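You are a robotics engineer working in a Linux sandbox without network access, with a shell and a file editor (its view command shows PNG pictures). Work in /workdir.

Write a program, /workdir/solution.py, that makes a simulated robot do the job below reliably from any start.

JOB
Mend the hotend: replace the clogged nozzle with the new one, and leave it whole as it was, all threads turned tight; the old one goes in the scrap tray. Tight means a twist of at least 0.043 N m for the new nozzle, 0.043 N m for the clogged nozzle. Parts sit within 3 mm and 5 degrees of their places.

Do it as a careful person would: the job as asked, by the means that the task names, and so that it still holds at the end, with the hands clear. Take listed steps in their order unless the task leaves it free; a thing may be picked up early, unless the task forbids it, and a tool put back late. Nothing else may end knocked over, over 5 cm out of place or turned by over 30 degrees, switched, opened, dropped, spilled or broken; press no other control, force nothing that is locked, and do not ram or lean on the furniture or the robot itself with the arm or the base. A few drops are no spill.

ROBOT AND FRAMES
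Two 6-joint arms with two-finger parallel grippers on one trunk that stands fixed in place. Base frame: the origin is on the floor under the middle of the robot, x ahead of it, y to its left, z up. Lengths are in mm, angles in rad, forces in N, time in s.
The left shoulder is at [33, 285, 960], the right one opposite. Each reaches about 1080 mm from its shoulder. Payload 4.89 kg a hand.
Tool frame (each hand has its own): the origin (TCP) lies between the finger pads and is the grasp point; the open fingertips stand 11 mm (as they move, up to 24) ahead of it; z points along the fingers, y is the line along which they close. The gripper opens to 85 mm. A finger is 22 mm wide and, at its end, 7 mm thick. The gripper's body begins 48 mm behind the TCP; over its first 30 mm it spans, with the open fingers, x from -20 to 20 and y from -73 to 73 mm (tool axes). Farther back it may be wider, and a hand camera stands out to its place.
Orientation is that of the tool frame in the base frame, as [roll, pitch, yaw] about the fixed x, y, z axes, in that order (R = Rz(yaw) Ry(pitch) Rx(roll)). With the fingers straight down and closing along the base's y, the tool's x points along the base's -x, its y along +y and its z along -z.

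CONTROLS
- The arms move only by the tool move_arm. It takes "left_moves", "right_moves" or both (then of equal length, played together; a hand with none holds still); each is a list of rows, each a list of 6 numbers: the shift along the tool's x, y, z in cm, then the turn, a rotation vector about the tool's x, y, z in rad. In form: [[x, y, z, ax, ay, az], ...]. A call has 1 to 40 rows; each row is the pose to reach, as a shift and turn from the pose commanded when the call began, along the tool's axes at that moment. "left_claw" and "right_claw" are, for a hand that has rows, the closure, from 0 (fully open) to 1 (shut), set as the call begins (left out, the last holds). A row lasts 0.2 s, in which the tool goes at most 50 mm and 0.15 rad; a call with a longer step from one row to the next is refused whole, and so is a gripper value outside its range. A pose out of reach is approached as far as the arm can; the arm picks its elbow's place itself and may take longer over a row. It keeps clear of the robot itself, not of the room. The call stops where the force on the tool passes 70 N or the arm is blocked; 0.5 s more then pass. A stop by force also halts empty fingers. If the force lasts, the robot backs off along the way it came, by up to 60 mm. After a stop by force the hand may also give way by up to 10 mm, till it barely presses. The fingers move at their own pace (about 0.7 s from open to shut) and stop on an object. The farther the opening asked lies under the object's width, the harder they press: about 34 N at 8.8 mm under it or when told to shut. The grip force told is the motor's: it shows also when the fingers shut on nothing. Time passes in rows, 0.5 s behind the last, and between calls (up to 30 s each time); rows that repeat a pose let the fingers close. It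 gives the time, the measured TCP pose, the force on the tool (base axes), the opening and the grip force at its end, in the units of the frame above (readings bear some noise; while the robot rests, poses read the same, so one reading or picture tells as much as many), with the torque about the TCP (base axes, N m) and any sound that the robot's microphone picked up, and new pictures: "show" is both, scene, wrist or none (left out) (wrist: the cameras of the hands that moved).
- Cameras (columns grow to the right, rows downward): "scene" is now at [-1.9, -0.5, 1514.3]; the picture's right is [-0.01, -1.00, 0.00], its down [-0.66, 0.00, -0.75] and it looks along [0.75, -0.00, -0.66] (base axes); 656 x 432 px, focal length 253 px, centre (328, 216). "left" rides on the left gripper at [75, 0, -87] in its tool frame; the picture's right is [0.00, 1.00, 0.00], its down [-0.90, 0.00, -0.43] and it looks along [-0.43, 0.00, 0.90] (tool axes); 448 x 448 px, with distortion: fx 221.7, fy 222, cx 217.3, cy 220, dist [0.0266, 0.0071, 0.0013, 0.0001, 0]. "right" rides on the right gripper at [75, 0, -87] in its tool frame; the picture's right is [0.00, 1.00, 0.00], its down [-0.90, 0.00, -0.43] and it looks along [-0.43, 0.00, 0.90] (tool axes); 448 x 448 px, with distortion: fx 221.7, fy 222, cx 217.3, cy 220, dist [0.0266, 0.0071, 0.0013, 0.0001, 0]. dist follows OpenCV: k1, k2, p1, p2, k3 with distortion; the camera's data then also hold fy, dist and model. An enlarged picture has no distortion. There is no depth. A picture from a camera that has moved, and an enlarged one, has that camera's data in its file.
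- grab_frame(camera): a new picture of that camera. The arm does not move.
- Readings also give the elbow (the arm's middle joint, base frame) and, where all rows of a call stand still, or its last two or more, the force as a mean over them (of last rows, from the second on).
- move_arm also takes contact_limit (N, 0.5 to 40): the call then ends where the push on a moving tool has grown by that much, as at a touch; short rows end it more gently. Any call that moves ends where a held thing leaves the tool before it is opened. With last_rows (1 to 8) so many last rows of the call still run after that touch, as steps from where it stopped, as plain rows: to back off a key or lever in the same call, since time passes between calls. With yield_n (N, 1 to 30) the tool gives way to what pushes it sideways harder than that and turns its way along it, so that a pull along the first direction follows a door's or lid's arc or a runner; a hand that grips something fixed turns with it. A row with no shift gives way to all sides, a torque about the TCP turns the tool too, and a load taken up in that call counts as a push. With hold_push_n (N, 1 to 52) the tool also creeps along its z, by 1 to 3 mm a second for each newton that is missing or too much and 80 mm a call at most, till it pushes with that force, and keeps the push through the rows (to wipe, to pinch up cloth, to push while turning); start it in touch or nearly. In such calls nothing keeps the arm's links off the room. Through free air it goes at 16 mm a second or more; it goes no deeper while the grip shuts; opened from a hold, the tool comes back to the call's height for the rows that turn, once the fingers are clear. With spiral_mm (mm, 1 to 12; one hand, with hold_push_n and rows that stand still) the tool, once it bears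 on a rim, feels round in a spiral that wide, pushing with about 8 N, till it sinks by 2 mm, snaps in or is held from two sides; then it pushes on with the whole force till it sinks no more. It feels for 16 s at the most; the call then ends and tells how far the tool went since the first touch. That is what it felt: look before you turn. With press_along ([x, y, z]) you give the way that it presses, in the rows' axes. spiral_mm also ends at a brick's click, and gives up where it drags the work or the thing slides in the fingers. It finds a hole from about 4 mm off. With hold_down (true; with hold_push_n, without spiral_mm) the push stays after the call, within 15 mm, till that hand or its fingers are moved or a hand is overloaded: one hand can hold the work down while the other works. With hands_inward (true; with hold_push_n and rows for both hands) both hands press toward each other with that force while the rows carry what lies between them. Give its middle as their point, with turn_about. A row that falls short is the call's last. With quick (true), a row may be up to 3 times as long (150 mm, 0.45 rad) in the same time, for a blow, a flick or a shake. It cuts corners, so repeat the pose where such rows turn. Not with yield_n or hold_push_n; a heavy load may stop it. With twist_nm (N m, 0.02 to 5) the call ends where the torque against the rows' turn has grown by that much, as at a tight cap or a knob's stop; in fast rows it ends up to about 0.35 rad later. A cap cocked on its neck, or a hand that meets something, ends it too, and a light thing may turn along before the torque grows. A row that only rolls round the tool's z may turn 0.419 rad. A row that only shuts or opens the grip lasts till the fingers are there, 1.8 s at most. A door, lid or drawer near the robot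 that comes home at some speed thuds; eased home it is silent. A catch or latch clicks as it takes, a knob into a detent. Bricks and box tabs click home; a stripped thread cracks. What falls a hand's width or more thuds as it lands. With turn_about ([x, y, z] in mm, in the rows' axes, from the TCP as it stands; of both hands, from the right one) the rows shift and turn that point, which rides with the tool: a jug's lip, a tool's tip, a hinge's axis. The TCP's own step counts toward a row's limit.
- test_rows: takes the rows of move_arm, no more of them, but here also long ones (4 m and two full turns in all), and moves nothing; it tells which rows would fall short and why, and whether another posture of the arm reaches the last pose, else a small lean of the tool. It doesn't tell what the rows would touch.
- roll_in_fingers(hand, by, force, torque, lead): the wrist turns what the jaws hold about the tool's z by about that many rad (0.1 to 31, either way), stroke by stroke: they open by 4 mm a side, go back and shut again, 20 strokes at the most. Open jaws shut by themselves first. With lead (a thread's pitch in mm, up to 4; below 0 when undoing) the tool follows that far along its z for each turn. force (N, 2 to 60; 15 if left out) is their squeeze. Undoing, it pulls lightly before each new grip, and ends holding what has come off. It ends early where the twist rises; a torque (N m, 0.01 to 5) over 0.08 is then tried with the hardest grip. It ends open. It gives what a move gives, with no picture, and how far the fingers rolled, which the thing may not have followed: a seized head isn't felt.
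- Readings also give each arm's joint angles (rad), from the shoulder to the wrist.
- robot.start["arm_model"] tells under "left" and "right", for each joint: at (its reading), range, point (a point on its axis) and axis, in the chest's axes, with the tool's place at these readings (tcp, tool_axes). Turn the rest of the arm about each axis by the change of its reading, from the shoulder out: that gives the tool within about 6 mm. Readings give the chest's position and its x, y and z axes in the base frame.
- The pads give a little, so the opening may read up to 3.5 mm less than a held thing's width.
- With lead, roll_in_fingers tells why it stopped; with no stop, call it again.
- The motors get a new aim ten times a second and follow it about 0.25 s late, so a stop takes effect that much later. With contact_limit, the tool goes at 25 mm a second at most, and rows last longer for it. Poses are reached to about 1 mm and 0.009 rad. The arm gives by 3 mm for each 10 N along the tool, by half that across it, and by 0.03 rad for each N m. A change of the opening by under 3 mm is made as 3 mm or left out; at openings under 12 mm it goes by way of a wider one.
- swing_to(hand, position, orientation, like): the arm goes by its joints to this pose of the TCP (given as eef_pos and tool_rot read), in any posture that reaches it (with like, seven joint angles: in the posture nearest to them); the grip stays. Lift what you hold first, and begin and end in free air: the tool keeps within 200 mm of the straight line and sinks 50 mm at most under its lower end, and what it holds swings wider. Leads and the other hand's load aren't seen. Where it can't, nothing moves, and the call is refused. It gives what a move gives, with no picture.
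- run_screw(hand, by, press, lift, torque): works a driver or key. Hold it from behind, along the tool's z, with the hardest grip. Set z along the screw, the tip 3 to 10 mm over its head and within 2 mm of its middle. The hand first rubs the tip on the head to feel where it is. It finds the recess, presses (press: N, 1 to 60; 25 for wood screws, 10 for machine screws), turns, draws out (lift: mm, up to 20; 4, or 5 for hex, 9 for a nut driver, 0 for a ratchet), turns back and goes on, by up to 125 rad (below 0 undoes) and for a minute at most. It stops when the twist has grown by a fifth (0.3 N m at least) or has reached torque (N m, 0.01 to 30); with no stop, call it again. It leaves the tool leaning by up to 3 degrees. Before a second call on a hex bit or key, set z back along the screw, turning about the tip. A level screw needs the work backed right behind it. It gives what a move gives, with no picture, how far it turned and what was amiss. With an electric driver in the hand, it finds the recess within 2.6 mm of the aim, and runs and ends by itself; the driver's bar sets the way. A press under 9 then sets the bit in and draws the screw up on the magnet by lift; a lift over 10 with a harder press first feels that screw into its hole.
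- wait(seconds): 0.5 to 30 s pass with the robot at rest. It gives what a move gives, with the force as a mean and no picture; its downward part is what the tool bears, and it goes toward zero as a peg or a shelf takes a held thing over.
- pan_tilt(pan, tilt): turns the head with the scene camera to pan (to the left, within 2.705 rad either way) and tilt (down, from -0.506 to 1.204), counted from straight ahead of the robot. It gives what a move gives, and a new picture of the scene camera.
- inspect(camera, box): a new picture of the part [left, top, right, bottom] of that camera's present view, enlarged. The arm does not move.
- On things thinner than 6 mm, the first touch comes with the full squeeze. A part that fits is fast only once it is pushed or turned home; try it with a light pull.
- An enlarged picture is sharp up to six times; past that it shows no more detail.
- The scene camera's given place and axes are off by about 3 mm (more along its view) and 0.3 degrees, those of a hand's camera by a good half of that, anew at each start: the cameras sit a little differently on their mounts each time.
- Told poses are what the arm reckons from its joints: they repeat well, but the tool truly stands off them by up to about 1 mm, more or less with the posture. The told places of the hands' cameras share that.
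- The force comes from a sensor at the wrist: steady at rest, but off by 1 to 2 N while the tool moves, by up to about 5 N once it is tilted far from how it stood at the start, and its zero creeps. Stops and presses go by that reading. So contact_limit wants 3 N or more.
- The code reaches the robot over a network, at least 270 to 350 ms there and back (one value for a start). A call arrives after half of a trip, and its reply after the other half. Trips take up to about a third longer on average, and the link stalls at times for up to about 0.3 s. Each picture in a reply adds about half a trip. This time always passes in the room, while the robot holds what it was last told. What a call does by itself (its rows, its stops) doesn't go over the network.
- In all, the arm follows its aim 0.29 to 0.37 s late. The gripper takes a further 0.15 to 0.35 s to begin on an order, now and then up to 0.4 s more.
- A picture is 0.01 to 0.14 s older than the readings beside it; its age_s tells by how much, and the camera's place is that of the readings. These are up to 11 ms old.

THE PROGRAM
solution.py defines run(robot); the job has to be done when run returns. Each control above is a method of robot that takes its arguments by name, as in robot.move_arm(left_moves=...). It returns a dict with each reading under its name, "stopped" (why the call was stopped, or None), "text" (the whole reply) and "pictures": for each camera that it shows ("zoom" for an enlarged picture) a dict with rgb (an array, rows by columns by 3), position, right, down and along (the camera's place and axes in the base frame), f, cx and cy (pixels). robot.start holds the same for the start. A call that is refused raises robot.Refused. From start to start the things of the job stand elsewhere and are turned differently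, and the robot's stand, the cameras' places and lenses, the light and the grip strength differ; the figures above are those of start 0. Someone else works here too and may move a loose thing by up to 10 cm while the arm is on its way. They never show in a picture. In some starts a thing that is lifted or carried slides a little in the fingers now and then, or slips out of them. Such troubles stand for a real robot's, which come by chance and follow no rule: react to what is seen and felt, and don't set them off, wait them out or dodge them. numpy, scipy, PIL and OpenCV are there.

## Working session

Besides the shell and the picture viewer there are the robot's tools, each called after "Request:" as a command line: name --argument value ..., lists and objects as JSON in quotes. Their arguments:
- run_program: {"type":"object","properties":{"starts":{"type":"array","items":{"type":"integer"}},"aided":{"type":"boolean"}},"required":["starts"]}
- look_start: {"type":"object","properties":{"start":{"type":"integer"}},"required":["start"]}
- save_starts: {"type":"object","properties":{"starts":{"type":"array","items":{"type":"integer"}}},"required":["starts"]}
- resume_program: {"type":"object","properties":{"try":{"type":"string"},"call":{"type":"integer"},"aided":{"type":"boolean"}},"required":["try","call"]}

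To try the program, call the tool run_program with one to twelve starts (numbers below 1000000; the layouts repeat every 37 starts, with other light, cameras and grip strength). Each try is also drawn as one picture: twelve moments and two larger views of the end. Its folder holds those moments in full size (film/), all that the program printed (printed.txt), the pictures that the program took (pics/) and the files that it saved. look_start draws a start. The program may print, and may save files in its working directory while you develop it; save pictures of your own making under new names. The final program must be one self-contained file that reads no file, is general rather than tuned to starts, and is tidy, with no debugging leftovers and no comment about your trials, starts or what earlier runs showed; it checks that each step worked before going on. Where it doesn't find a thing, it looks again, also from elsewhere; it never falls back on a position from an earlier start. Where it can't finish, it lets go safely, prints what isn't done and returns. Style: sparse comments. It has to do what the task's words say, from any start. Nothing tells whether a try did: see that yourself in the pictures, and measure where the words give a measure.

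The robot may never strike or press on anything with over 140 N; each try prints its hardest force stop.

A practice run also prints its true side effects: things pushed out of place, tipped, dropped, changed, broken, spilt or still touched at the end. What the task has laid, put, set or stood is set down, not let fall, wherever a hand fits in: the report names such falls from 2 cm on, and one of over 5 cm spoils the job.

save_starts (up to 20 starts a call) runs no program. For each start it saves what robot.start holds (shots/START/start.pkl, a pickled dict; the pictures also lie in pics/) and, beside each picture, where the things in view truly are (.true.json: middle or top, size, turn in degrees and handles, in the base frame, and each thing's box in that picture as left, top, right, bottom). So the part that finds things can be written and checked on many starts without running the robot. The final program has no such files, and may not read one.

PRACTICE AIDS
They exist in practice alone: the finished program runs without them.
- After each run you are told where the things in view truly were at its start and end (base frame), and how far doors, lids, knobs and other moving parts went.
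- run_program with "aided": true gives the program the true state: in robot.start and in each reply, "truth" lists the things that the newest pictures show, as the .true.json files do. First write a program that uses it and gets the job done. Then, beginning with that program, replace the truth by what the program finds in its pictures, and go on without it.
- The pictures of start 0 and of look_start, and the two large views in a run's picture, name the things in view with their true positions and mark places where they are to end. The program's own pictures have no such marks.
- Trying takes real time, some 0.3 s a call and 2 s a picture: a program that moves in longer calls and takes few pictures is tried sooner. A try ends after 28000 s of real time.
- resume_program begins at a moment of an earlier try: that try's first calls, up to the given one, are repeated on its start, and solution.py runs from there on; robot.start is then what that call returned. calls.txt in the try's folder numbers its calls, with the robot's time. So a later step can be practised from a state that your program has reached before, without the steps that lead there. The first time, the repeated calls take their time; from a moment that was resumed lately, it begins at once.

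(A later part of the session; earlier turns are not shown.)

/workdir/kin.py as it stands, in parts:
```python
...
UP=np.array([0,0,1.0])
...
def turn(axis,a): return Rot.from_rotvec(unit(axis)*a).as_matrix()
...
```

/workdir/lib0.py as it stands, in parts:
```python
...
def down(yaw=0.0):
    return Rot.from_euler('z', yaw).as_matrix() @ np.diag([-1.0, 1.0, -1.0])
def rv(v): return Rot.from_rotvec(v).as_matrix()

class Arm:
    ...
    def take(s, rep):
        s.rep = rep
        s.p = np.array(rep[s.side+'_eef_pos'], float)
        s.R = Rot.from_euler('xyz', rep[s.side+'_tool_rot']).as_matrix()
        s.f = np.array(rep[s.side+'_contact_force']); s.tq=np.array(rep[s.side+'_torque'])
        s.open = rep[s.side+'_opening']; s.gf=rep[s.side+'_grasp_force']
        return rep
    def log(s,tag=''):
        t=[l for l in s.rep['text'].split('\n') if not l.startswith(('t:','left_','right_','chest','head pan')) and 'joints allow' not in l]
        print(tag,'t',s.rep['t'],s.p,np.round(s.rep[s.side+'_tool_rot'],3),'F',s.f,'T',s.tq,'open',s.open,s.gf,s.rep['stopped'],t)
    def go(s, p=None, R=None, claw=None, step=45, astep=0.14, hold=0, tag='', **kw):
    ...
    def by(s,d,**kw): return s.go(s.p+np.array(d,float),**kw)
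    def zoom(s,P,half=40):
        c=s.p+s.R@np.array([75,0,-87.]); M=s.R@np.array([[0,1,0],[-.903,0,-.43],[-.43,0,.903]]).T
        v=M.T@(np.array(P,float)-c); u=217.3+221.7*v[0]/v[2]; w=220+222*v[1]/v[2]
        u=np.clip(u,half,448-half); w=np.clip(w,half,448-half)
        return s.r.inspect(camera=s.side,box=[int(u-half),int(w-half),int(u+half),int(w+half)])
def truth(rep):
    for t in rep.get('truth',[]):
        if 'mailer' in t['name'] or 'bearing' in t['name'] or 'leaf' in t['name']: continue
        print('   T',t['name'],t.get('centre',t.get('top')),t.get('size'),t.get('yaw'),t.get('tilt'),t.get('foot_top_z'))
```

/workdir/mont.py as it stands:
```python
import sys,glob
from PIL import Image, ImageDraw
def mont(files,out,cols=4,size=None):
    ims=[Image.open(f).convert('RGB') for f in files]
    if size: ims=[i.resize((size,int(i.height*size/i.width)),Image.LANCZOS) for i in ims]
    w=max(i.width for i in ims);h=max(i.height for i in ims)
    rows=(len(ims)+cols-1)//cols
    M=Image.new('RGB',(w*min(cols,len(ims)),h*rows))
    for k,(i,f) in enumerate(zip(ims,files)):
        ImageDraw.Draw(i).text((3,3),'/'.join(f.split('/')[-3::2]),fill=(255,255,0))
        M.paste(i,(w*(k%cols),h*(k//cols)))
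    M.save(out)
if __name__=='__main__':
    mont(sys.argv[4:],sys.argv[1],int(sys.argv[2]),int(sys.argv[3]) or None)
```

View /tmp/m.png

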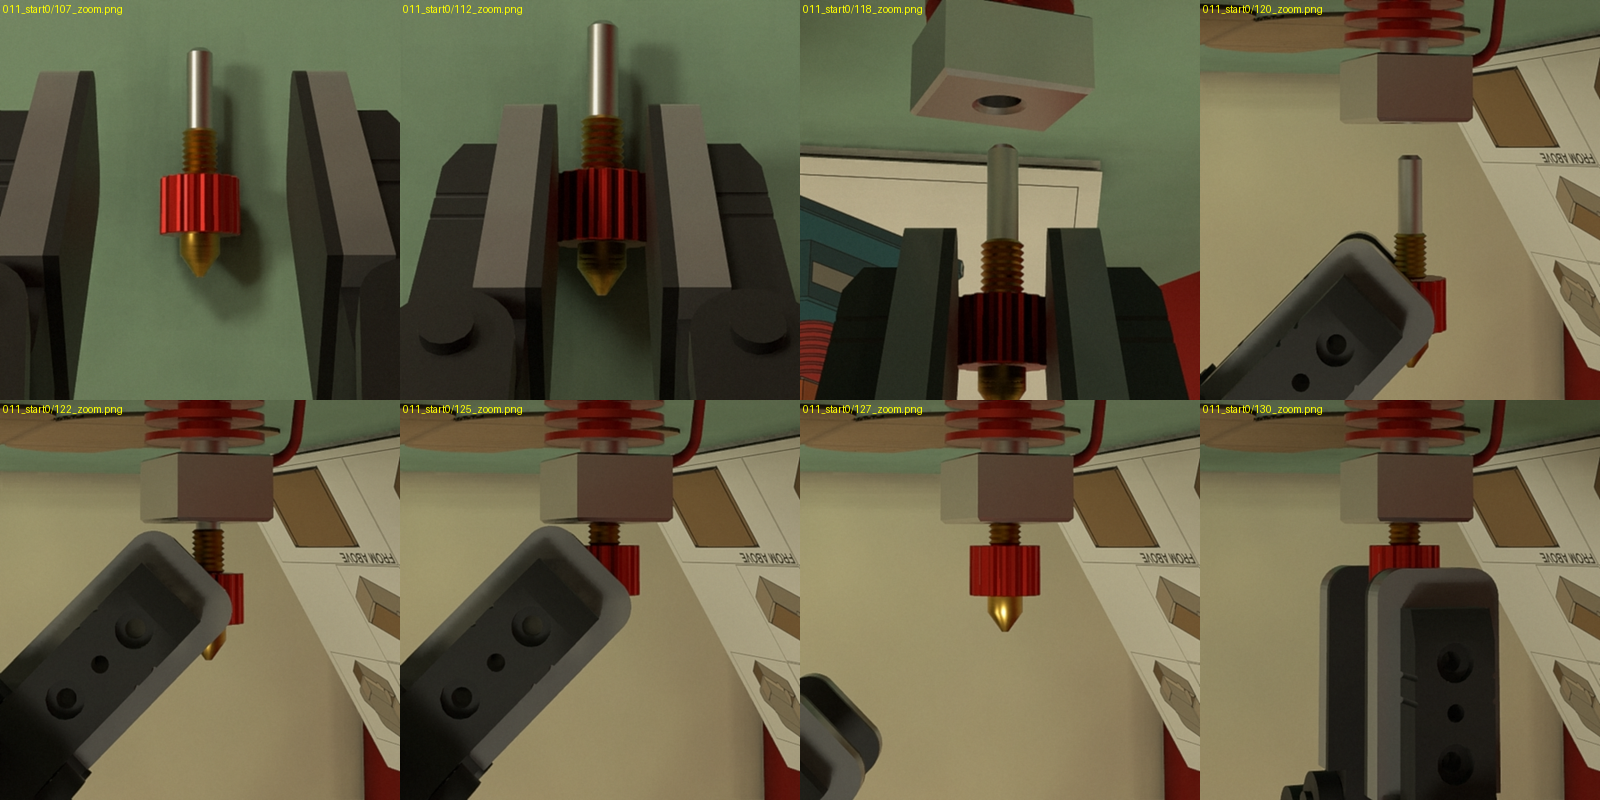

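```bash
cd /workdir
sed -i 's/^def truth(rep):/def truth(rep,only=("nozzle","sock")):/; s/if .mailer. in t\[.name.\] or .*continue/if not any(o in t["name"] for o in only): continue/' lib0.py
cat lib0.py kin.py | sed '/^if __name__/,$d' > solution.py; cat >> solution.py <<'E'
def run(robot):
    L=Arm(robot,'left'); A=Arm(robot,'right')
    H=np.array([823,-52,810.]); O=('new',)
    L.by([0,150,30])
    A.go([823,-52,839.5],down())
    for k in range(3):
        r=A.take(robot.roll_in_fingers(hand='right',by=31,force=20,lead=1.0,torque=0.07)); A.log('roll')
        r=A.zoom(H,45); truth(r,O)
        if A.rep['stopped']: break
    print(A.rep['text'])
    A.go(claw=1,hold=3)
    A.take(robot.wait(seconds=1)); A.log('wait')
    for k in range(6):
        A.go(R=A.R@rv([0,0,0.03]),hold=3); truth(robot.grab_frame(camera='right'),O)
E
```

```text
(no output)
```

Request:
resume_program --try "runs/011_start0" --call 103 --aided true

```text
start 0: the program ran to its end; ended at 455 s after 20 calls; force stops 0; side effects: nz new is still touched; picture: runs/012_start0/film.png
truly, at the start (base frame, mm): new nozzle middle [859.0, 36.0, 746.0], turned 73.0 degrees; silicone sock middle [823.0, -52.0, 811.0], turned -90.0 degrees; scrap top [943.0, -156.0, 744.0], turned -92.0 degrees; brown mailer left front ear middle [704.0, -474.0, 741.0], turned to -0.0 degrees (shut 90.0, open 0.0); bearing pack middle [783.0, -302.0, 748.0], turned -6.0 degrees; brown mailer left inner wall middle [784.0, -400.0, 741.0], turned to 0.0 degrees (shut 90.0, open 0.0); brown mailer left wall top middle [784.0, -432.0, 741.0], turned to 0.0 degrees (shut 90.0, open 0.0); brown mailer left outer wall middle [784.0, -464.0, 741.0], turned to -0.0 degrees (shut 90.0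, open 0.0); brown mailer front wall middle [703.0, -582.0, 741.0], turned to 0.0 degrees (shut 90.0, open 0.0)
truly, at the end (base frame, mm): new nozzle middle [823.0, -52.0, 807.0], turned -171.0 degrees; silicone sock middle [760.0, -150.0, 750.0], turned -90.0 degrees; clogged nozzle middle [946.0, -155.0, 751.0], turned -91.0 degrees; scrap top [943.0, -156.0, 744.0], turned -92.0 degrees; scrap tray middle [943.0, -156.0, 751.0], turned -92.0 degrees; leaflet middle [1168.0, -121.0, 873.0], turned -79.0 degrees
truly, parts that move: brown mailer left front ear turns from 90 (shut) to 0 (open) degrees: -0 at the start, -0 to -0 on the way, -0 at the end; brown mailer left inner wall turns from 90 (shut) to 0 (open) degrees: 0 at the start, 0 to 0 on the way, 0 at the end; brown mailer left wall top turns from 90 (shut) to 0 (open) degrees: 0 at the start, 0 to 0 on the way, 0 at the end; brown mailer left outer wall turns from 90 (shut) to 0 (open) degrees: -0 at the start, -0 to -0 on the way, -0 at the end; brown mailer front wall turns from 90 (shut) to 0 (open) degrees: 0 at the start, 0 to 0 on the way, 0 at the end; brown mailer left back ear turns from 90 (shut) to 0 (open) degrees: 0 at the start, 0 to 0 on the way, 0 at the end; brown mailer left lid wing turns from 90 (shut) to 0 (open) degrees: 0 at the start, 0 to 0 on the way, 0 at the end; brown mailer back wall turns from 90 (shut) to 0 (open) degrees: -0 at the start, -0 to -0 on the way, -0 at the end
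o the torque asked for ['fingers rolled: 7.226', 'strokes: 5', 'stopped: the twist at the wrist rose to the torque asked for']
   T new nozzle [823.0, -52.0, 807.0] [13.0, 13.0, 38.0] -170.0 0 [788.0, 826.0]
t: 436.0
left_eef_pos: [787.9, 192.8, 859.4]
left_tool_rot: [-3.141, 0.995, 1.921]
left_contact_force: [0.4, -0.2, 1.5]
left_mean force: [0.46, -0.38, 1.26]
left_torque: [0.1, 0.03, -0.05]
left_opening: 85.3
left_grasp_force: 0.1
left_joint angles: [-0.15, 0.778, 0.0, 1.667, 2.745, 0.606, -1.211]
left_elbow: [355.9, 458.1, 1261.8]
right_eef_pos: [823.5, -51.5, 835.5]
right_tool_rot: [-3.137, -0.012, -2.363]
right_contact_force: [-0.2, -0.2, -0.1]
right_mean force: [-0.14, -0.19, -0.14]
right_torque: [0.03, -0.03, 0.01]
right_opening: 19.5
right_grasp_force: 0.1
right_joint angles: [0.293, 1.018, 0.0, 0.824, 1.833, 1.581, -0.485]
right_elbow: [404.0, -309.0, 1183.0]
chest position: [0.1, 0.2, 960.1]
chest axes: [[1.0, 0.0, 0.0], [0.0, 1.0, 0.0], [0.0, 0.0, 1.0]]
head pan, tilt: [-0.005, 0.723]
fingers rolled: 7.226
strokes: 5
stopped: the twist at the wrist rose to the torque asked for
 t 438.8 [823.5 -51.5 835.5] [-3.14 -0.01 -2.36] F [-0.3 -0.4 -0.4] T [ 0.05 -0.04  0.02] open 12.8 34.3 None []
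wait t 440.8 [823.5 -51.5 835.5] [-3.14 -0.01 -2.36] F [-0.2 -0.4 -0.4] T [ 0.05 -0.03  0.02] open 12.8 33.3 None []
 t 442.6 [823.5 -51.5 835.5] [-3.14 -0.01 -2.39] F [-0.1 -0.3 -0.5] T [ 0.05 -0.03  0.12] open 12.8 33.9 None []
   T new nozzle [823.0, -52.0, 807.0] [13.0, 13.0, 38.0] -171.0 0 [788.0, 826.0]
 t 445.0 [823.5 -51.5 835.5] [-3.14 -0.01 -2.42] F [-0.3  0.  -0.3] T [-0.01 -0.06  0.14] open 12.8 33.5 None []
   T new nozzle [823.0, -52.0, 807.0] [13.0, 13.0, 38.0] -171.0 0 [788.0, 826.0]
 t 447.3 [823.6 -51.5 835.5] [-3.14 -0.01 -2.44] F [-0.7  0.2 -0.3] T [-0.03 -0.11  0.15] open 12.8 34.0 None []
   T new nozzle [823.0, -52.0, 807.0] [13.0, 13.0, 38.0] -171.0 0 [788.0, 826.0]
 t 449.7 [823.6 -51.4 835.5] [-3.14 -0.01 -2.48] F [ 0.   0.  -0.3] T [-0.01 -0.02  0.17] open 12.8 33.5 None []
   T new nozzle [823.0, -52.0, 807.0] [13.0, 13.0, 38.0] -171.0 0 [788.0, 826.0]
 t 452.2 [823.6 -51.4 835.5] [-3.14 -0.01 -2.5 ] F [-0.3  0.1 -0.4] T [-0.03 -0.07  0.17] open 12.8 33.4 None []
   T new nozzle [823.0, -52.0, 807.0] [13.0, 13.0, 38.0] -171.0 0 [788.0, 826.0]
 t 454.6 [823.7 -51.4 835.5] [-3.14 -0.01 -2.53] F [-0.8 -0.8  0. ] T [ 0.09 -0.14  0.16] open 12.8 33.9 None []
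   T new nozzle [823.0, -52.0, 807.0] [13.0, 13.0, 38.0] -171.0 0 [788.0, 826.0]
```

```bash
cd /workdir; head -4 runs/012_start0/printed.txt | cut -c1-300; tail -20 runs/012_start0/calls.txt | head -8; cat lib0.py kin.py | sed '/^if __name__/,$d' > solution.py; cat >> solution.py <<'E'
def creep(A,robot,step,n):
    out=[]
    for k in range(n):
        r=robot.move_arm(right_moves=[[0,0,0,0,0,step]]*3); A.take(r)
        out.append((round(r['right_joint angles'][6],3),r['right_torque'][2]))
        if 'heard' in r['text']: out.append([l for l in r['text'].split('\n') if 'heard' in l])
    print(out)
def run(robot):
    L=Arm(robot,'left'); A=Arm(robot,'right'); O=('new',)
    A.go(claw=1,hold=3)
    creep(A,robot,-0.008,14); truth(robot.grab_frame(camera='right'),O)
    creep(A,robot,-0.05,3); truth(robot.grab_frame(camera='right'),O)
    creep(A,robot,0.02,16); truth(robot.grab_frame(camera='right'),O)
    A.go(claw=0.75,hold=3); A.go(claw=1,hold=3)
    creep(A,robot,-0.008,14); truth(robot.grab_frame(camera='right'),O)
    r=A.take(robot.roll_in_fingers(hand='right',by=3,force=20,lead=1.0,torque=0.15)); A.log('roll'); truth(robot.grab_frame(camera='right'),O)
    r=A.take(robot.roll_in_fingers(hand='right',by=3,force=20,lead=1.0,torque=0.3)); A.log('roll'); truth(robot.grab_frame(camera='right'),O)
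E
```

```text
 t 322.4 [787.7 193.2 859.5] [-3.14  1.    1.92] F [-0.2 -0.1  1.1] T [ 0.04 -0.05  0.03] open 85.3 0.1 None []
 t 323.6 [823.2 -52.1 839.1] [-3.14  0.   -3.14] F [ 0.  -0.2 -0.5] T [0.02 0.   0.02] open 21.6 0.0 None []
roll t 388.7 [823.  -52.  836.6] [3.14 0.   0.87] F [0.2 0.  0.4] T [-0.01  0.02  0.01] open 19.5 0.0 None ['fingers rolled: 17.977', 'strokes: 7']
   T new nozzle [823.0, -52.0, 808.0] [13.0, 13.0, 38.0] -121.0 0 [789.0, 827.0]
104 322.4 s move_arm
105 323.6 s move_arm
106 388.7 s roll_in_fingers
107 389.1 s inspect
108 436.0 s roll_in_fingers
109 436.5 s inspect
110 438.8 s move_arm
111 440.8 s wait
```

Request:
resume_program --try "runs/012_start0" --call 109 --aided true

```text
start 0: the program ran to its end; ended at 556 s after 58 calls; force stops 0; side effects: none; picture: runs/013_start0/film.png
truly, at the start (base frame, mm): new nozzle middle [859.0, 36.0, 746.0], turned 73.0 degrees; silicone sock middle [823.0, -52.0, 811.0], turned -90.0 degrees; scrap top [943.0, -156.0, 744.0], turned -92.0 degrees; brown mailer left front ear middle [704.0, -474.0, 741.0], turned to -0.0 degrees (shut 90.0, open 0.0); bearing pack middle [783.0, -302.0, 748.0], turned -6.0 degrees; brown mailer left inner wall middle [784.0, -400.0, 741.0], turned to 0.0 degrees (shut 90.0, open 0.0); brown mailer left wall top middle [784.0, -432.0, 741.0], turned to 0.0 degrees (shut 90.0, open 0.0); brown mailer left outer wall middle [784.0, -464.0, 741.0], turned to -0.0 degrees (shut 90.0, open 0.0); brown mailer front wall middle [703.0, -582.0, 741.0], turned to 0.0 degrees (shut 90.0, open 0.0)
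truly, at the end (base frame, mm): new nozzle middle [823.0, -52.0, 807.0], turned -171.0 degrees; silicone sock middle [760.0, -150.0, 750.0], turned -90.0 degrees; clogged nozzle middle [946.0, -155.0, 751.0], turned -91.0 degrees; scrap top [943.0, -156.0, 744.0], turned -92.0 degrees; scrap tray middle [943.0, -156.0, 751.0], turned -92.0 degrees; bearing pack middle [783.0, -302.0, 748.0], turned -6.0 degrees; leaflet middle [1168.0, -121.0, 873.0], turned -79.0 degrees; brown mailer left inner wall middle [784.0, -400.0, 741.0], turned to 0.0 degrees (shut 90.0, open 0.0); brown mailer left outer wall middle [784.0, -464.0, 741.0], turned to -0.0 degrees (shut 90.0, open 0.0); brown mailer left back ear middle [864.0, -474.0, 741.0], turned to 0.0 degrees (shut 90.0, open 0.0); brown mailer left front ear middle [704.0, -474.0, 741.0], turned to -0.0 degrees (shut 90.0, open 0.0)
truly, parts that move: brown mailer left front ear turns from 90 (shut) to 0 (open) degrees: -0 at the start, -0 to -0 on the way, -0 at the end; brown mailer left inner wall turns from 90 (shut) to 0 (open) degrees: 0 at the start, 0 to 0 on the way, 0 at the end; brown mailer left wall top turns from 90 (shut) to 0 (open) degrees: 0 at the start, 0 to 0 on the way, 0 at the end; brown mailer left outer wall turns from 90 (shut) to 0 (open) degrees: -0 at the start, -0 to -0 on the way, -0 at the end; brown mailer front wall turns from 90 (shut) to 0 (open) degrees: 0 at the start, 0 to 0 on the way, 0 at the end; brown mailer left back ear turns from 90 (shut) to 0 (open) degrees: 0 at the start, 0 to 0 on the way, 0 at the end
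 t 438.9 [823.3 -51.6 835.4] [-3.14 -0.01 -2.36] F [-0.1  0.1 -0.3] T [ 0.   -0.01  0.02] open 12.8 34.0 None []
[(-0.49, -0.07), (-0.503, -0.07), (-0.508, -0.06), (-0.515, -0.07), (-0.527, -0.07), (-0.532, -0.07), (-0.539, -0.06), (-0.552, -0.07), (-0.557, -0.07), (-0.564, -0.06), (-0.571, -0.06), (-0.583, -0.07), (-0.588, -0.06), (-0.595, -0.06)]
   T new nozzle [823.0, -52.0, 807.0] [13.0, 13.0, 38.0] -164.0 0 [788.0, 826.0]
[(-0.649, -0.04), (-0.696, -0.04), (-0.749, -0.04)]
   T new nozzle [823.0, -52.0, 807.0] [13.0, 13.0, 38.0] -156.0 0 [788.0, 826.0]
[(-0.733, 0.06), (-0.709, 0.06), (-0.693, 0.07), (-0.67, 0.08), (-0.654, 0.07), (-0.632, 0.07), (-0.611, 0.09), (-0.592, 0.08), (-0.572, 0.09), (-0.552, 0.09), (-0.532, 0.09), (-0.513, 0.08), (-0.49, 0.1), (-0.475, 0.1), (-0.454, 0.14), (-0.435, 0.14)]
   T new nozzle [823.0, -52.0, 807.0] [13.0, 13.0, 38.0] -171.0 0 [788.0, 826.0]
 t 496.8 [823.3 -51.6 835.5] [-3.14 -0.01 -2.41] F [-0.3  0.  -0.3] T [ 0.   -0.04  0.02] open 21.6 0.0 None []
 t 499.2 [823.3 -51.6 835.5] [-3.14 -0.01 -2.41] F [-0.1  0.1  0. ] T [-0.02 -0.01  0.01] open 12.8 33.8 None []
[(-0.433, 0.01), (-0.44, -0.06), (-0.452, -0.06), (-0.459, -0.06), (-0.464, -0.06), (-0.476, -0.06), (-0.483, -0.06), (-0.49, -0.07), (-0.496, -0.06), (-0.508, -0.06), (-0.515, -0.06), (-0.52, -0.06), (-0.532, -0.06), (-0.539, -0.06)]
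   T new nozzle [823.0, -52.0, 807.0] [13.0, 13.0, 38.0] -165.0 0 [788.0, 826.0]
roll t 536.5 [823.6 -51.7 835.6] [-3.14 -0.01 -2.83] F [ 0.1 -0.4  0.2] T [0.05 0.01 0.01] open 19.5 0.1 the twist at the wrist rose to the torque asked for ['fingers rolled: 0.471', 'strokes: 2', 'stopped: the twist at the wrist rose to the torque asked for']
   T new nozzle [823.0, -52.0, 807.0] [13.0, 13.0, 38.0] -170.0 0 [788.0, 826.0]
roll t 555.7 [823.3 -51.8 835.9] [-3.13  0.    2.56] F [ 0.2 -0.1  0.4] T [0.02 0.01 0.01] open 19.5 0.0 None ['fingers rolled: 3.002', 'strokes: 3']
   T new nozzle [823.0, -52.0, 807.0] [13.0, 13.0, 38.0] -171.0 0 [788.0, 826.0]
```

```bash
cd /workdir
tail -1 runs/013_start0/calls.txt; cat lib0.py kin.py | sed '/^if __name__/,$d' > solution.py; cat >> solution.py <<'E'
def R_(psi,tilt): return turn(UP,psi)@turn([0,1,0],-tilt)@np.diag([-1.,1,-1])
def run(robot):
    L=Arm(robot,'left'); A=Arm(robot,'right'); O=('sock',)
    A.by([0,0,50]); A.go([760,-150,850],down(),claw=0.5)
    A.go([760,-150,766.5],down(),hold=1)
    A.go(claw=0.75,hold=3)
    A.go([760,-150,950])
    A.go([700,-60,950],R_(np.radians(70),1.2))
    L.go([680,110,950],R_(np.radians(-100),1.2))
    L.zoom(A.p+A.R[:,2]*14,38)
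    A.go([700,-60,950],R_(np.radians(70),1.2)@rv([0,0,1.5]))
    L.zoom(A.p+A.R[:,2]*14,38)
    L.go([700,250,950],R_(np.radians(-100),1.2))
    A.go([760,-100,900],down())
    L.go([823,70,850],R_(np.radians(-90),0.9))
    for off in ([0,0],[1.2,0],[0,2],[-2.5,0]):
        A.go([823+off[0],-52+off[1],865],down())
        A.go([823+off[0],-52+off[1],842],down(),hold=1)
        for k in range(3):
            r=A.go([823+off[0],-52+off[1],821],step=1.5,contact_limit=(4,8,15)[k],tag='push'); truth(L.zoom([823,-52,811],38),O)
        A.by([0,0,40]); truth(robot.grab_frame(camera='right'),O)
E
```

```text
167 556.1 s grab_frame
```

Request:
resume_program --try "runs/013_start0" --call 167 --aided true

```text
start 0: the program ran to its end; ended at 635 s after 53 calls; force stops 0; side effects: nz sock is still touched; picture: runs/014_start0/film.png
truly, at the start (base frame, mm): new nozzle middle [859.0, 36.0, 746.0], turned 73.0 degrees; silicone sock middle [823.0, -52.0, 811.0], turned -90.0 degrees; scrap top [943.0, -156.0, 744.0], turned -92.0 degrees; brown mailer left front ear middle [704.0, -474.0, 741.0], turned to -0.0 degrees (shut 90.0, open 0.0); bearing pack middle [783.0, -302.0, 748.0], turned -6.0 degrees; brown mailer left inner wall middle [784.0, -400.0, 741.0], turned to 0.0 degrees (shut 90.0, open 0.0); brown mailer left wall top middle [784.0, -432.0, 741.0], turned to 0.0 degrees (shut 90.0, open 0.0); brown mailer left outer wall middle [784.0, -464.0, 741.0], turned to -0.0 degrees (shut 90.0, open 0.0); brown mailer front wall middle [703.0, -582.0, 741.0], turned to 0.0 degrees (shut 90.0, open 0.0)
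truly, at the end (base frame, mm): new nozzle middle [823.0, -52.0, 807.0], turned -171.0 degrees; silicone sock middle [821.0, -52.0, 843.0], turned -90.0 degrees; clogged nozzle middle [946.0, -155.0, 751.0], turned -91.0 degrees; scrap top [943.0, -156.0, 744.0], turned -92.0 degrees; scrap tray middle [943.0, -156.0, 751.0], turned -92.0 degrees; bearing pack middle [783.0, -302.0, 748.0], turned -6.0 degrees; leaflet middle [1168.0, -121.0, 873.0], turned -79.0 degrees; brown mailer left inner wall middle [784.0, -400.0, 741.0], turned to 0.0 degrees (shut 90.0, open 0.0); brown mailer left wall top middle [784.0, -432.0, 741.0], turned to 0.0 degrees (shut 90.0, open 0.0); brown mailer left outer wall middle [784.0, -464.0, 741.0], turned to -0.0 degrees (shut 90.0, open 0.0); brown mailer left back ear middle [864.0, -474.0, 741.0], turned to 0.0 degrees (shut 90.0, open 0.0)
truly, parts that move: brown mailer left front ear turns from 90 (shut) to 0 (open) degrees: -0 at the start, -0 to -0 on the way, -0 at the end; brown mailer left inner wall turns from 90 (shut) to 0 (open) degrees: 0 at the start, 0 to 0 on the way, 0 at the end; brown mailer left wall top turns from 90 (shut) to 0 (open) degrees: 0 at the start, 0 to 0 on the way, 0 at the end; brown mailer left outer wall turns from 90 (shut) to 0 (open) degrees: -0 at the start, -0 to -0 on the way, -0 at the end; brown mailer front wall turns from 90 (shut) to 0 (open) degrees: 0 at the start, 0 to 0 on the way, 0 at the end; brown mailer left back ear turns from 90 (shut) to 0 (open) degrees: 0 at the start, 0 to 0 on the way, 0 at the end; brown mailer left lid wing turns from 90 (shut) to 0 (open) degrees: 0 at the start, 0 to 0 on the way, 0 at the end; brown mailer back wall turns from 90 (shut)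 to 0 (open) degrees: -0 at the start, -0 to -0 on the way, -0 at the end
ow lies on the row's line, as far along as the tool got"]
   T silicone sock [824.0, -50.0, 820.0] [27.0, 23.0, 21.0] -90.0 0 [810.0, 831.0]
push t 618.8 [823.1 -49.9 837. ] [-3.14  0.   -3.14] F [-0.2  0.3  2.1] T [ 0.   -0.05  0.01] open 26.9 19.6 stopped in row 8 (right hand): the force on the tool changed by as much as was asked; the commanded pose now lies on the row's line, as far along as the tool got ["stopped in row 8 (right hand): the force on the tool changed by as much as was asked; the commanded pose now lies on the row's line, as far along as the tool got"]
   T silicone sock [824.0, -50.0, 820.0] [27.0, 23.0, 21.0] -90.0 0 [810.0, 831.0]
 t 620.6 [823.4 -51.  876.6] [-3.14  0.   -3.14] F [0.3 0.5 0.1] T [-0.07  0.04  0.  ] open 26.9 19.9 None []
   T silicone sock [825.0, -51.0, 860.0] [27.0, 23.0, 21.0] -90.0 0 [849.0, 870.0]
 t 622.3 [820.1 -51.8 865.2] [-3.14 -0.01  3.13] F [0.6 0.2 0.8] T [-0.04  0.09  0.02] open 26.9 19.5 None []
 t 623.7 [821.2 -51.7 842.2] [-3.14  0.   -3.14] F [-0.1  0.3  0.5] T [-0.04 -0.02  0.02] open 26.9 19.0 None []
push t 626.2 [821.3 -51.7 835. ] [-3.14  0.   -3.14] F [ 1.1 -0.3 -0.1] T [0.   0.06 0.  ] open 26.9 19.1 stopped in row 8 (right hand): the force on the tool changed by as much as was asked; the commanded pose now lies on the row's line, as far along as the tool got ["stopped in row 8 (right hand): the force on the tool changed by as much as was asked; the commanded pose now lies on the row's line, as far along as the tool got"]
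   T silicone sock [823.0, -52.0, 818.0] [27.0, 23.0, 21.0] -90.0 0 [808.0, 829.0]
push t 629.6 [821.1 -51.8 829.1] [3.14 0.01 3.14] F [4.7 0.8 1.4] T [-0.03 -0.03  0.01] open 26.9 19.7 stopped in row 10 (right hand): the force on the tool changed by as much as was asked; the commanded pose now lies on the row's line, as far along as the tool got ["stopped in row 10 (right hand): the force on the tool changed by as much as was asked; the commanded pose now lies on the row's line, as far along as the tool got"]
   T silicone sock [823.0, -52.0, 812.0] [27.0, 23.0, 21.0] -90.0 0 [802.0, 823.0]
push t 632.3 [821.  -51.9 828.8] [3.14 0.01 3.14] F [ 3.5 -0.5 14.3] T [-0.06 -0.08  0.01] open 26.9 19.8 None []
   T silicone sock [823.0, -52.0, 812.0] [27.0, 23.0, 21.0] -90.0 1 [802.0, 823.0]
 t 634.2 [819.  -51.8 860.7] [-3.14  0.    3.14] F [0.2 0.3 0.4] T [-0.05  0.02 -0.01] open 27.3 19.5 None []
   T silicone sock [821.0, -52.0, 843.0] [27.0, 23.0, 21.0] -90.0 1 [832.0, 853.0]
```

```bash
cd /workdir; cat runs/014_start0/printed.txt | sed 's/stopped in row.*as was asked;.*got"/STOP/' | cut -c1-170 | sed -n '10,30p';  python3 mont.py /tmp/m.png 5 320 $(ls runs/014_start0/pics/*zoom.png | tail -14 | head -10)
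```

```text
 t 580.5 [759.2 -99.3 899.9] [ 3.14  0.   -3.14] F [-0.3  0.3 -0.1] T [-0.05 -0.05  0.01] open 22.5 2.9 None []
 t 582.8 [822.1  69.1 849.6] [-3.13  0.9   1.57] F [0.3 0.7 1.2] T [ 0.   -0.05 -0.01] open 85.3 0.1 None []
 t 584.2 [823.7 -51.8 864.9] [-3.14 -0.    3.13] F [-0.6  0.2  0.9] T [-0.02 -0.1   0.01] open 22.5 2.7 None []
 t 585.7 [822.6 -52.7 841.5] [ 3.14 -0.   -3.14] F [-0.1  0.2  0.3] T [-0.05  0.    0.02] open 26.5 13.5 None []
push t 588.1 [822.5 -52.5 836.9] [ 3.14 -0.   -3.14] F [-0.6  0.1  1.1] T [-0.02 -0.05  0.02] open 26.9 19.8 STOP]
   T silicone sock [824.0, -52.0, 820.0] [27.0, 23.0, 21.0] -90.0 0 [810.0, 830.0]
push t 590.4 [822.6 -52.4 836.9] [ 3.14 -0.   -3.14] F [-1.1  0.2  1.6] T [-0.02 -0.03  0.01] open 26.9 19.5 STOP]
   T silicone sock [824.0, -52.0, 820.0] [27.0, 23.0, 21.0] -90.0 0 [810.0, 830.0]
push t 593.3 [821.9 -52.4 835. ] [ 3.14 -0.   -3.14] F [-3.9  1.1  0.3] T [ 0.07  0.03 -0.03] open 26.9 20.0 STOP]
   T silicone sock [823.0, -52.0, 818.0] [27.0, 23.0, 21.0] -90.0 0 [808.0, 829.0]
 t 595.3 [822.2 -53.3 875.9] [ 3.14  0.   -3.14] F [-0.1 -0.4  0. ] T [ 0.05 -0.02  0.  ] open 26.9 19.1 None []
   T silicone sock [824.0, -53.0, 859.0] [27.0, 23.0, 21.0] -90.0 0 [849.0, 869.0]
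 t 597.0 [824.4 -51.7 864.8] [ 3.14 -0.   -3.14] F [-0.3  0.   0.9] T [-0.01 -0.05  0.02] open 26.9 19.4 None []
 t 598.5 [824.3 -51.9 841.7] [-3.14  0.   -3.14] F [-0.5  0.5  0.7] T [-0.07 -0.07  0.02] open 26.9 19.8 None []
push t 600.7 [824.  -51.8 836.9] [-3.14  0.   -3.14] F [0.2 0.  1.1] T [ 0.   -0.03  0.02] open 26.9 20.0 STOP]
   T silicone sock [826.0, -52.0, 820.0] [27.0, 23.0, 21.0] -90.0 0 [810.0, 831.0]
push t 603.1 [823.9 -51.8 836.9] [-3.14  0.   -3.14] F [ 0.1 -0.1  1.2] T [ 0.01 -0.03  0.02] open 26.9 19.4 STOP]
   T silicone sock [825.0, -52.0, 820.0] [27.0, 23.0, 21.0] -90.0 0 [810.0, 831.0]
push t 606.1 [824.  -51.8 836.9] [-3.14  0.   -3.14] F [0.4 0.2 1.2] T [-0.05  0.    0.02] open 26.9 19.2 STOP]
   T silicone sock [826.0, -52.0, 820.0] [27.0, 23.0, 21.0] -90.0 0 [810.0, 831.0]
 t 607.8 [824.6 -52.6 876.4] [-3.14  0.01 -3.14] F [ 0.1 -0.5  0. ] T [0.07 0.01 0.01] open 26.9 20.0 None []
```

View /tmp/m.png

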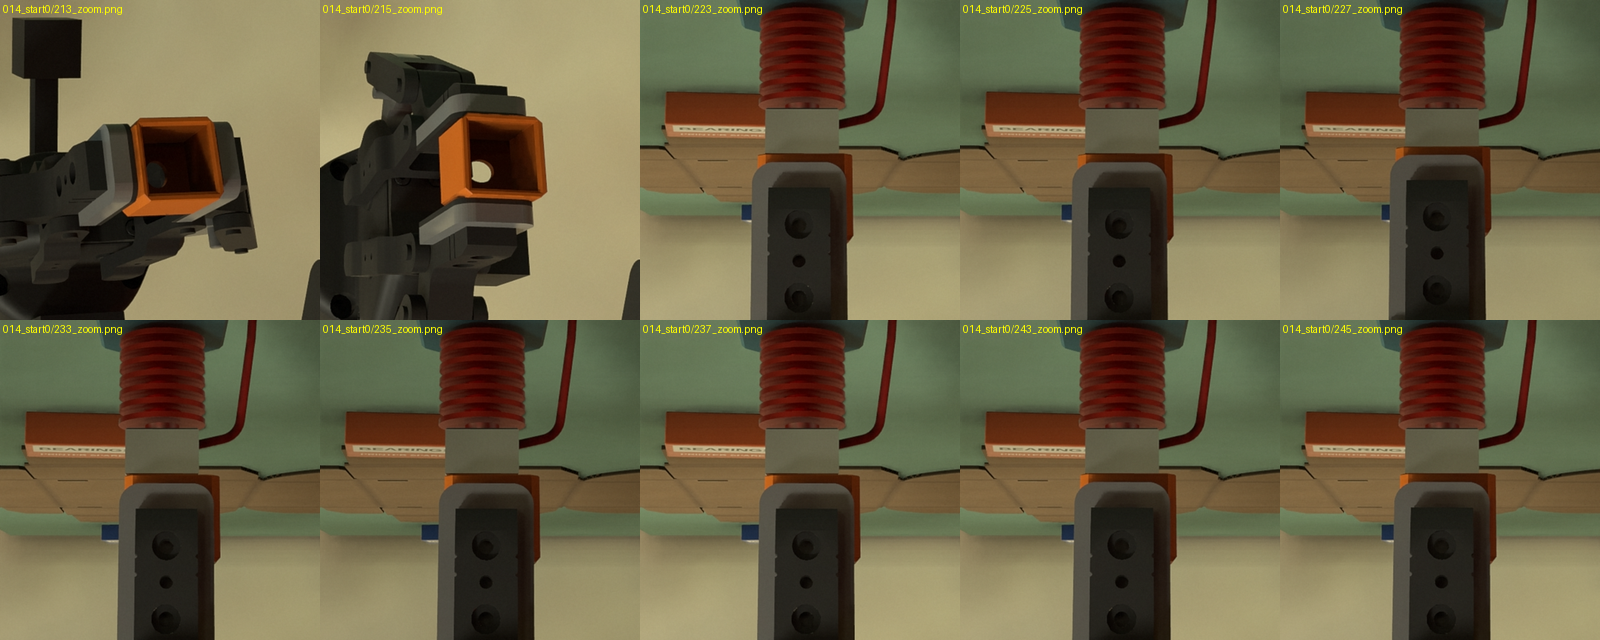

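```bash
cd /workdir; cat runs/014_start0/printed.txt | sed 's/stopped in row.*as was asked;.*got"/STOP/' | cut -c1-170 | sed -n '1,9p'; grep -c heard runs/014_start0/printed.txt; grep -A53 '^167 ' runs/014_start0/calls.txt | tr '\n' ';' | cut -c1-700
```

```text
 t 557.8 [823.1 -51.9 885.9] [-3.13  0.    2.56] F [0.7 0.  0. ] T [0.  0.1 0. ] open 19.5 0.1 None []
 t 559.8 [ 759.7 -149.8  850.1] [3.14 0.   3.13] F [-0.2  0.1  0.3] T [-0.02 -0.02  0.02] open 42.4 0.1 None []
 t 561.5 [ 759.3 -149.6  767. ] [-3.14 -0.   -3.14] F [ 0.4 -0.2  0.1] T [0.03 0.05 0.03] open 42.4 0.1 None []
 t 563.9 [ 759.4 -149.6  767.3] [-3.14 -0.    3.14] F [0.2 0.2 0.7] T [-0.01  0.01  0.02] open 22.5 2.6 None []
 t 565.9 [ 760.5 -149.6  949.3] [-3.14 -0.    3.14] F [-0.3 -0.1 -0.8] T [ 0.   -0.05 -0.01] open 22.5 2.6 None []
 t 569.4 [699.7 -61.  950.2] [ 3.14  1.19 -1.92] F [ 2.  -0.8  0.1] T [-0.01  0.25  0.25] open 22.5 2.6 None []
 t 571.5 [679.5 110.9 950.3] [3.13 1.21 1.39] F [0.5 0.9 1. ] T [ 0.02 -0.13 -0.02] open 85.3 0.1 None []
 t 575.3 [700.1 -60.  949.9] [1.94 0.07 2.82] F [ 2.5 -0.3 -0.5] T [0.04 0.25 0.29] open 22.5 2.3 None []
 t 577.6 [699.8 249.9 950.5] [3.13 1.2  1.39] F [0.1 0.8 0.8] T [-0.01 -0.18  0.  ] open 85.3 0.1 None []
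0
167 556.1 s grab_frame;168 557.8 s move_arm;169 559.8 s move_arm;170 561.5 s move_arm;171 563.9 s move_arm;172 565.9 s move_arm;173 569.4 s move_arm;174 571.5 s move_arm;175 571.9 s inspect;176 575.3 s move_arm;177 575.6 s inspect;178 577.6 s move_arm;179 580.5 s move_arm;180 582.8 s move_arm;181 584.2 s move_arm;182 585.7 s move_arm;183 588.1 s move_arm;184 588.5 s inspect;185 590.4 s move_arm;186 590.8 s inspect;187 593.3 s move_arm;188 593.7 s inspect;189 595.3 s move_arm;190 595.6 s grab_frame;191 597.0 s move_arm;192 598.5 s move_arm;193 600.7 s move_arm;194 601.0 s inspect;195 603.1 s move_arm;196 603.5 s inspect;197 606.1 s move_arm;198 606.5 s inspect;199 607.8 s move_arm;200 608.2 s
```

```bash
cd /workdir
sed -i "s/print(tag,'t',s.rep\['t'\],s.p,np.round(s.rep\[s.side+'_tool_rot'\],3),'F',s.f,'T',s.tq,'open',s.open,s.gf,s.rep\['stopped'\],t)/print(tag,'t',s.rep['t'],s.p,'F',s.f,'T',s.tq,'open',s.open,s.gf,[l[:160] for l in t])/" lib0.py
cat lib0.py kin.py | sed '/^if __name__/,$d' > solution.py; cat >> solution.py <<'E'
def run(robot):
    L=Arm(robot,'left'); A=Arm(robot,'right'); O=('sock',)
    g=lambda: truth(robot.grab_frame(camera='right'),O)
    A.go([821.5,-52,845],down(),hold=1)
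    A.by([0,0,-16],step=1.5,contact_limit=8); g()
    for f in (12,17,22,28):
        A.go(hold=3,hold_push_n=f,tag='hold'); g()
    A.by([0,0,30],step=3); g()
    A.go([823.8,-50.5,845],down(),hold=1)
    A.by([0,0,-16],step=1.5,contact_limit=4); g()
    A.go(hold=3,hold_push_n=25,spiral_mm=4,tag='spiral'); g()
    A.go(claw=0.5,hold=3); g()
    A.by([0,0,30]); 
    A.go([823,-52,849],down(),claw=0.86,hold=3)
    A.by([0,0,-8],step=1,contact_limit=4); g()
    A.go(hold=3,hold_push_n=25,tag='press'); g()
    A.by([0,0,30]); g()
E
```

```text
(no output)
```

Request:
resume_program --try "runs/014_start0" --call 182 --aided true

```text
start 0: the program ran to its end; ended at 636 s after 28 calls; force stops 0; side effects: none; picture: runs/015_start0/film.png
truly, at the start (base frame, mm): new nozzle middle [859.0, 36.0, 746.0], turned 73.0 degrees; silicone sock middle [823.0, -52.0, 811.0], turned -90.0 degrees; scrap top [943.0, -156.0, 744.0], turned -92.0 degrees; brown mailer left front ear middle [704.0, -474.0, 741.0], turned to -0.0 degrees (shut 90.0, open 0.0); bearing pack middle [783.0, -302.0, 748.0], turned -6.0 degrees; brown mailer left inner wall middle [784.0, -400.0, 741.0], turned to 0.0 degrees (shut 90.0, open 0.0); brown mailer left wall top middle [784.0, -432.0, 741.0], turned to 0.0 degrees (shut 90.0, open 0.0); brown mailer left outer wall middle [784.0, -464.0, 741.0], turned to -0.0 degrees (shut 90.0, open 0.0); brown mailer front wall middle [703.0, -582.0, 741.0], turned to 0.0 degrees (shut 90.0, open 0.0)
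truly, at the end (base frame, mm): new nozzle middle [823.0, -52.0, 807.0], turned -171.0 degrees; silicone sock middle [823.0, -52.0, 811.0], turned -91.0 degrees; clogged nozzle middle [946.0, -155.0, 751.0], turned -91.0 degrees; scrap top [943.0, -156.0, 744.0], turned -92.0 degrees; scrap tray middle [943.0, -156.0, 751.0], turned -92.0 degrees; bearing pack middle [783.0, -302.0, 748.0], turned -6.0 degrees; leaflet middle [1168.0, -121.0, 873.0], turned -79.0 degrees; brown mailer left inner wall middle [784.0, -400.0, 741.0], turned to 0.0 degrees (shut 90.0, open 0.0); brown mailer left outer wall middle [784.0, -464.0, 741.0], turned to -0.0 degrees (shut 90.0, open 0.0); brown mailer left back ear middle [864.0, -474.0, 741.0], turned to 0.0 degrees (shut 90.0, open 0.0)
truly, parts that move: brown mailer left front ear turns from 90 (shut) to 0 (open) degrees: -0 at the start, -0 to -0 on the way, -0 at the end; brown mailer left inner wall turns from 90 (shut) to 0 (open) degrees: 0 at the start, 0 to 0 on the way, 0 at the end; brown mailer left wall top turns from 90 (shut) to 0 (open) degrees: 0 at the start, 0 to 0 on the way, 0 at the end; brown mailer left outer wall turns from 90 (shut) to 0 (open) degrees: -0 at the start, -0 to -0 on the way, -0 at the end; brown mailer front wall turns from 90 (shut) to 0 (open) degrees: 0 at the start, 0 to 0 on the way, 0 at the end; brown mailer left back ear turns from 90 (shut) to 0 (open) degrees: 0 at the start, 0 to 0 on the way, 0 at the end; brown mailer left lid wing turns from 90 (shut) to 0 (open) degrees: 0 at the start, 0 to 0 on the way, 0 at the end; brown mailer back wall turns from 90 (shut) to 0 (open) degrees: -0 at the start, -0 to -0 on the way, -0 at the end
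 F [-4.3 -1.5 16.9] T [-0.05  0.09 -0.01] open 26.9 20.5 []
   T silicone sock [823.0, -52.0, 812.0] [27.0, 23.0, 21.0] -90.0 0 [802.0, 822.0]
hold t 597.8 [821.4 -52.1 827.9] F [-5.  -2.1 20.5] T [-0.07  0.19  0.01] open 26.9 19.6 ['heard: snap']
   T silicone sock [823.0, -52.0, 811.0] [27.0, 23.0, 21.0] -90.0 0 [801.0, 821.0]
hold t 600.2 [821.9 -52.2 825.8] F [-5.5 -2.6 24.3] T [-0.06  0.13  0.01] open 26.9 19.6 []
   T silicone sock [823.0, -52.0, 811.0] [27.0, 23.0, 21.0] -90.0 0 [801.0, 821.0]
 t 603.7 [822.  -51.9 843. ] F [ 0.4 -0.3 -0.1] T [ 0.04  0.05 -0.01] open 26.9 19.6 ['heard: pop']
   T silicone sock [823.0, -52.0, 828.0] [27.0, 23.0, 21.0] -90.0 0 [818.0, 839.0]
 t 605.7 [823.8 -50.7 844.8] F [ 0.  -0.4  0.1] T [ 0.04 -0.01  0.01] open 26.9 20.1 []
 t 608.6 [823.7 -50.9 834.5] F [ 0.5 -0.2  1.1] T [0.03 0.02 0.03] open 26.9 19.6 ["stopped in row 10 (right hand): the force on the tool changed by as much as was asked; the commanded pose now lies on the row's line, as far along as the tool g"]
   T silicone sock [825.0, -51.0, 820.0] [27.0, 23.0, 21.0] -90.0 0 [810.0, 831.0]
spiral t 621.6 [822.2 -52.  825.3] F [-1.9 -0.4  3.8] T [-0.02  0.12  0.  ] open 26.9 19.1 ['the right tool went since the first touch: [-1.6, -1.1, -9.3]', 'heard: snap', 'stopped in row 4 (right hand): it sank and bears again, or is held from two sides; the commanded pose is now the measured one']
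   T silicone sock [823.0, -52.0, 811.0] [27.0, 23.0, 21.0] -91.0 0 [801.0, 822.0]
 t 624.9 [822.2 -52.  825.3] F [0.1 0.1 0.4] T [-0.02  0.02  0.03] open 42.4 0.1 []
   T silicone sock [823.0, -52.0, 811.0] [27.0, 23.0, 21.0] -91.0 0 [801.0, 821.0]
 t 626.7 [822.9 -52.2 854.4] F [ 0.2 -0.1  0.4] T [0.02 0.03 0.  ] open 42.4 0.0 []
 t 628.5 [822.8 -52.  849.2] F [-0.4 -0.2  1.2] T [ 0.02 -0.07  0.02] open 12.4 0.0 []
 t 631.1 [822.8 -52.1 845.5] F [0.  0.2 1.5] T [-0.04 -0.03  0.02] open 12.4 0.0 ["stopped in row 8 (right hand): the force on the tool changed by as much as was asked; the commanded pose now lies on the row's line, as far along as the tool go"]
   T silicone sock [823.0, -52.0, 811.0] [27.0, 23.0, 21.0] -91.0 0 [801.0, 822.0]
press t 633.5 [822.8 -51.9 845.3] F [-5.5 -2.  24.6] T [-0.14  0.17  0.06] open 12.4 0.0 []
   T silicone sock [823.0, -52.0, 811.0] [27.0, 23.0, 21.0] -91.0 0 [801.0, 821.0]
 t 635.3 [822.9 -51.9 861.8] F [ 0.5 -0.2 -0.1] T [0.01 0.07 0.  ] open 12.4 0.1 []
   T silicone sock [823.0, -52.0, 811.0] [27.0, 23.0, 21.0] -91.0 0 [801.0, 821.0]
```

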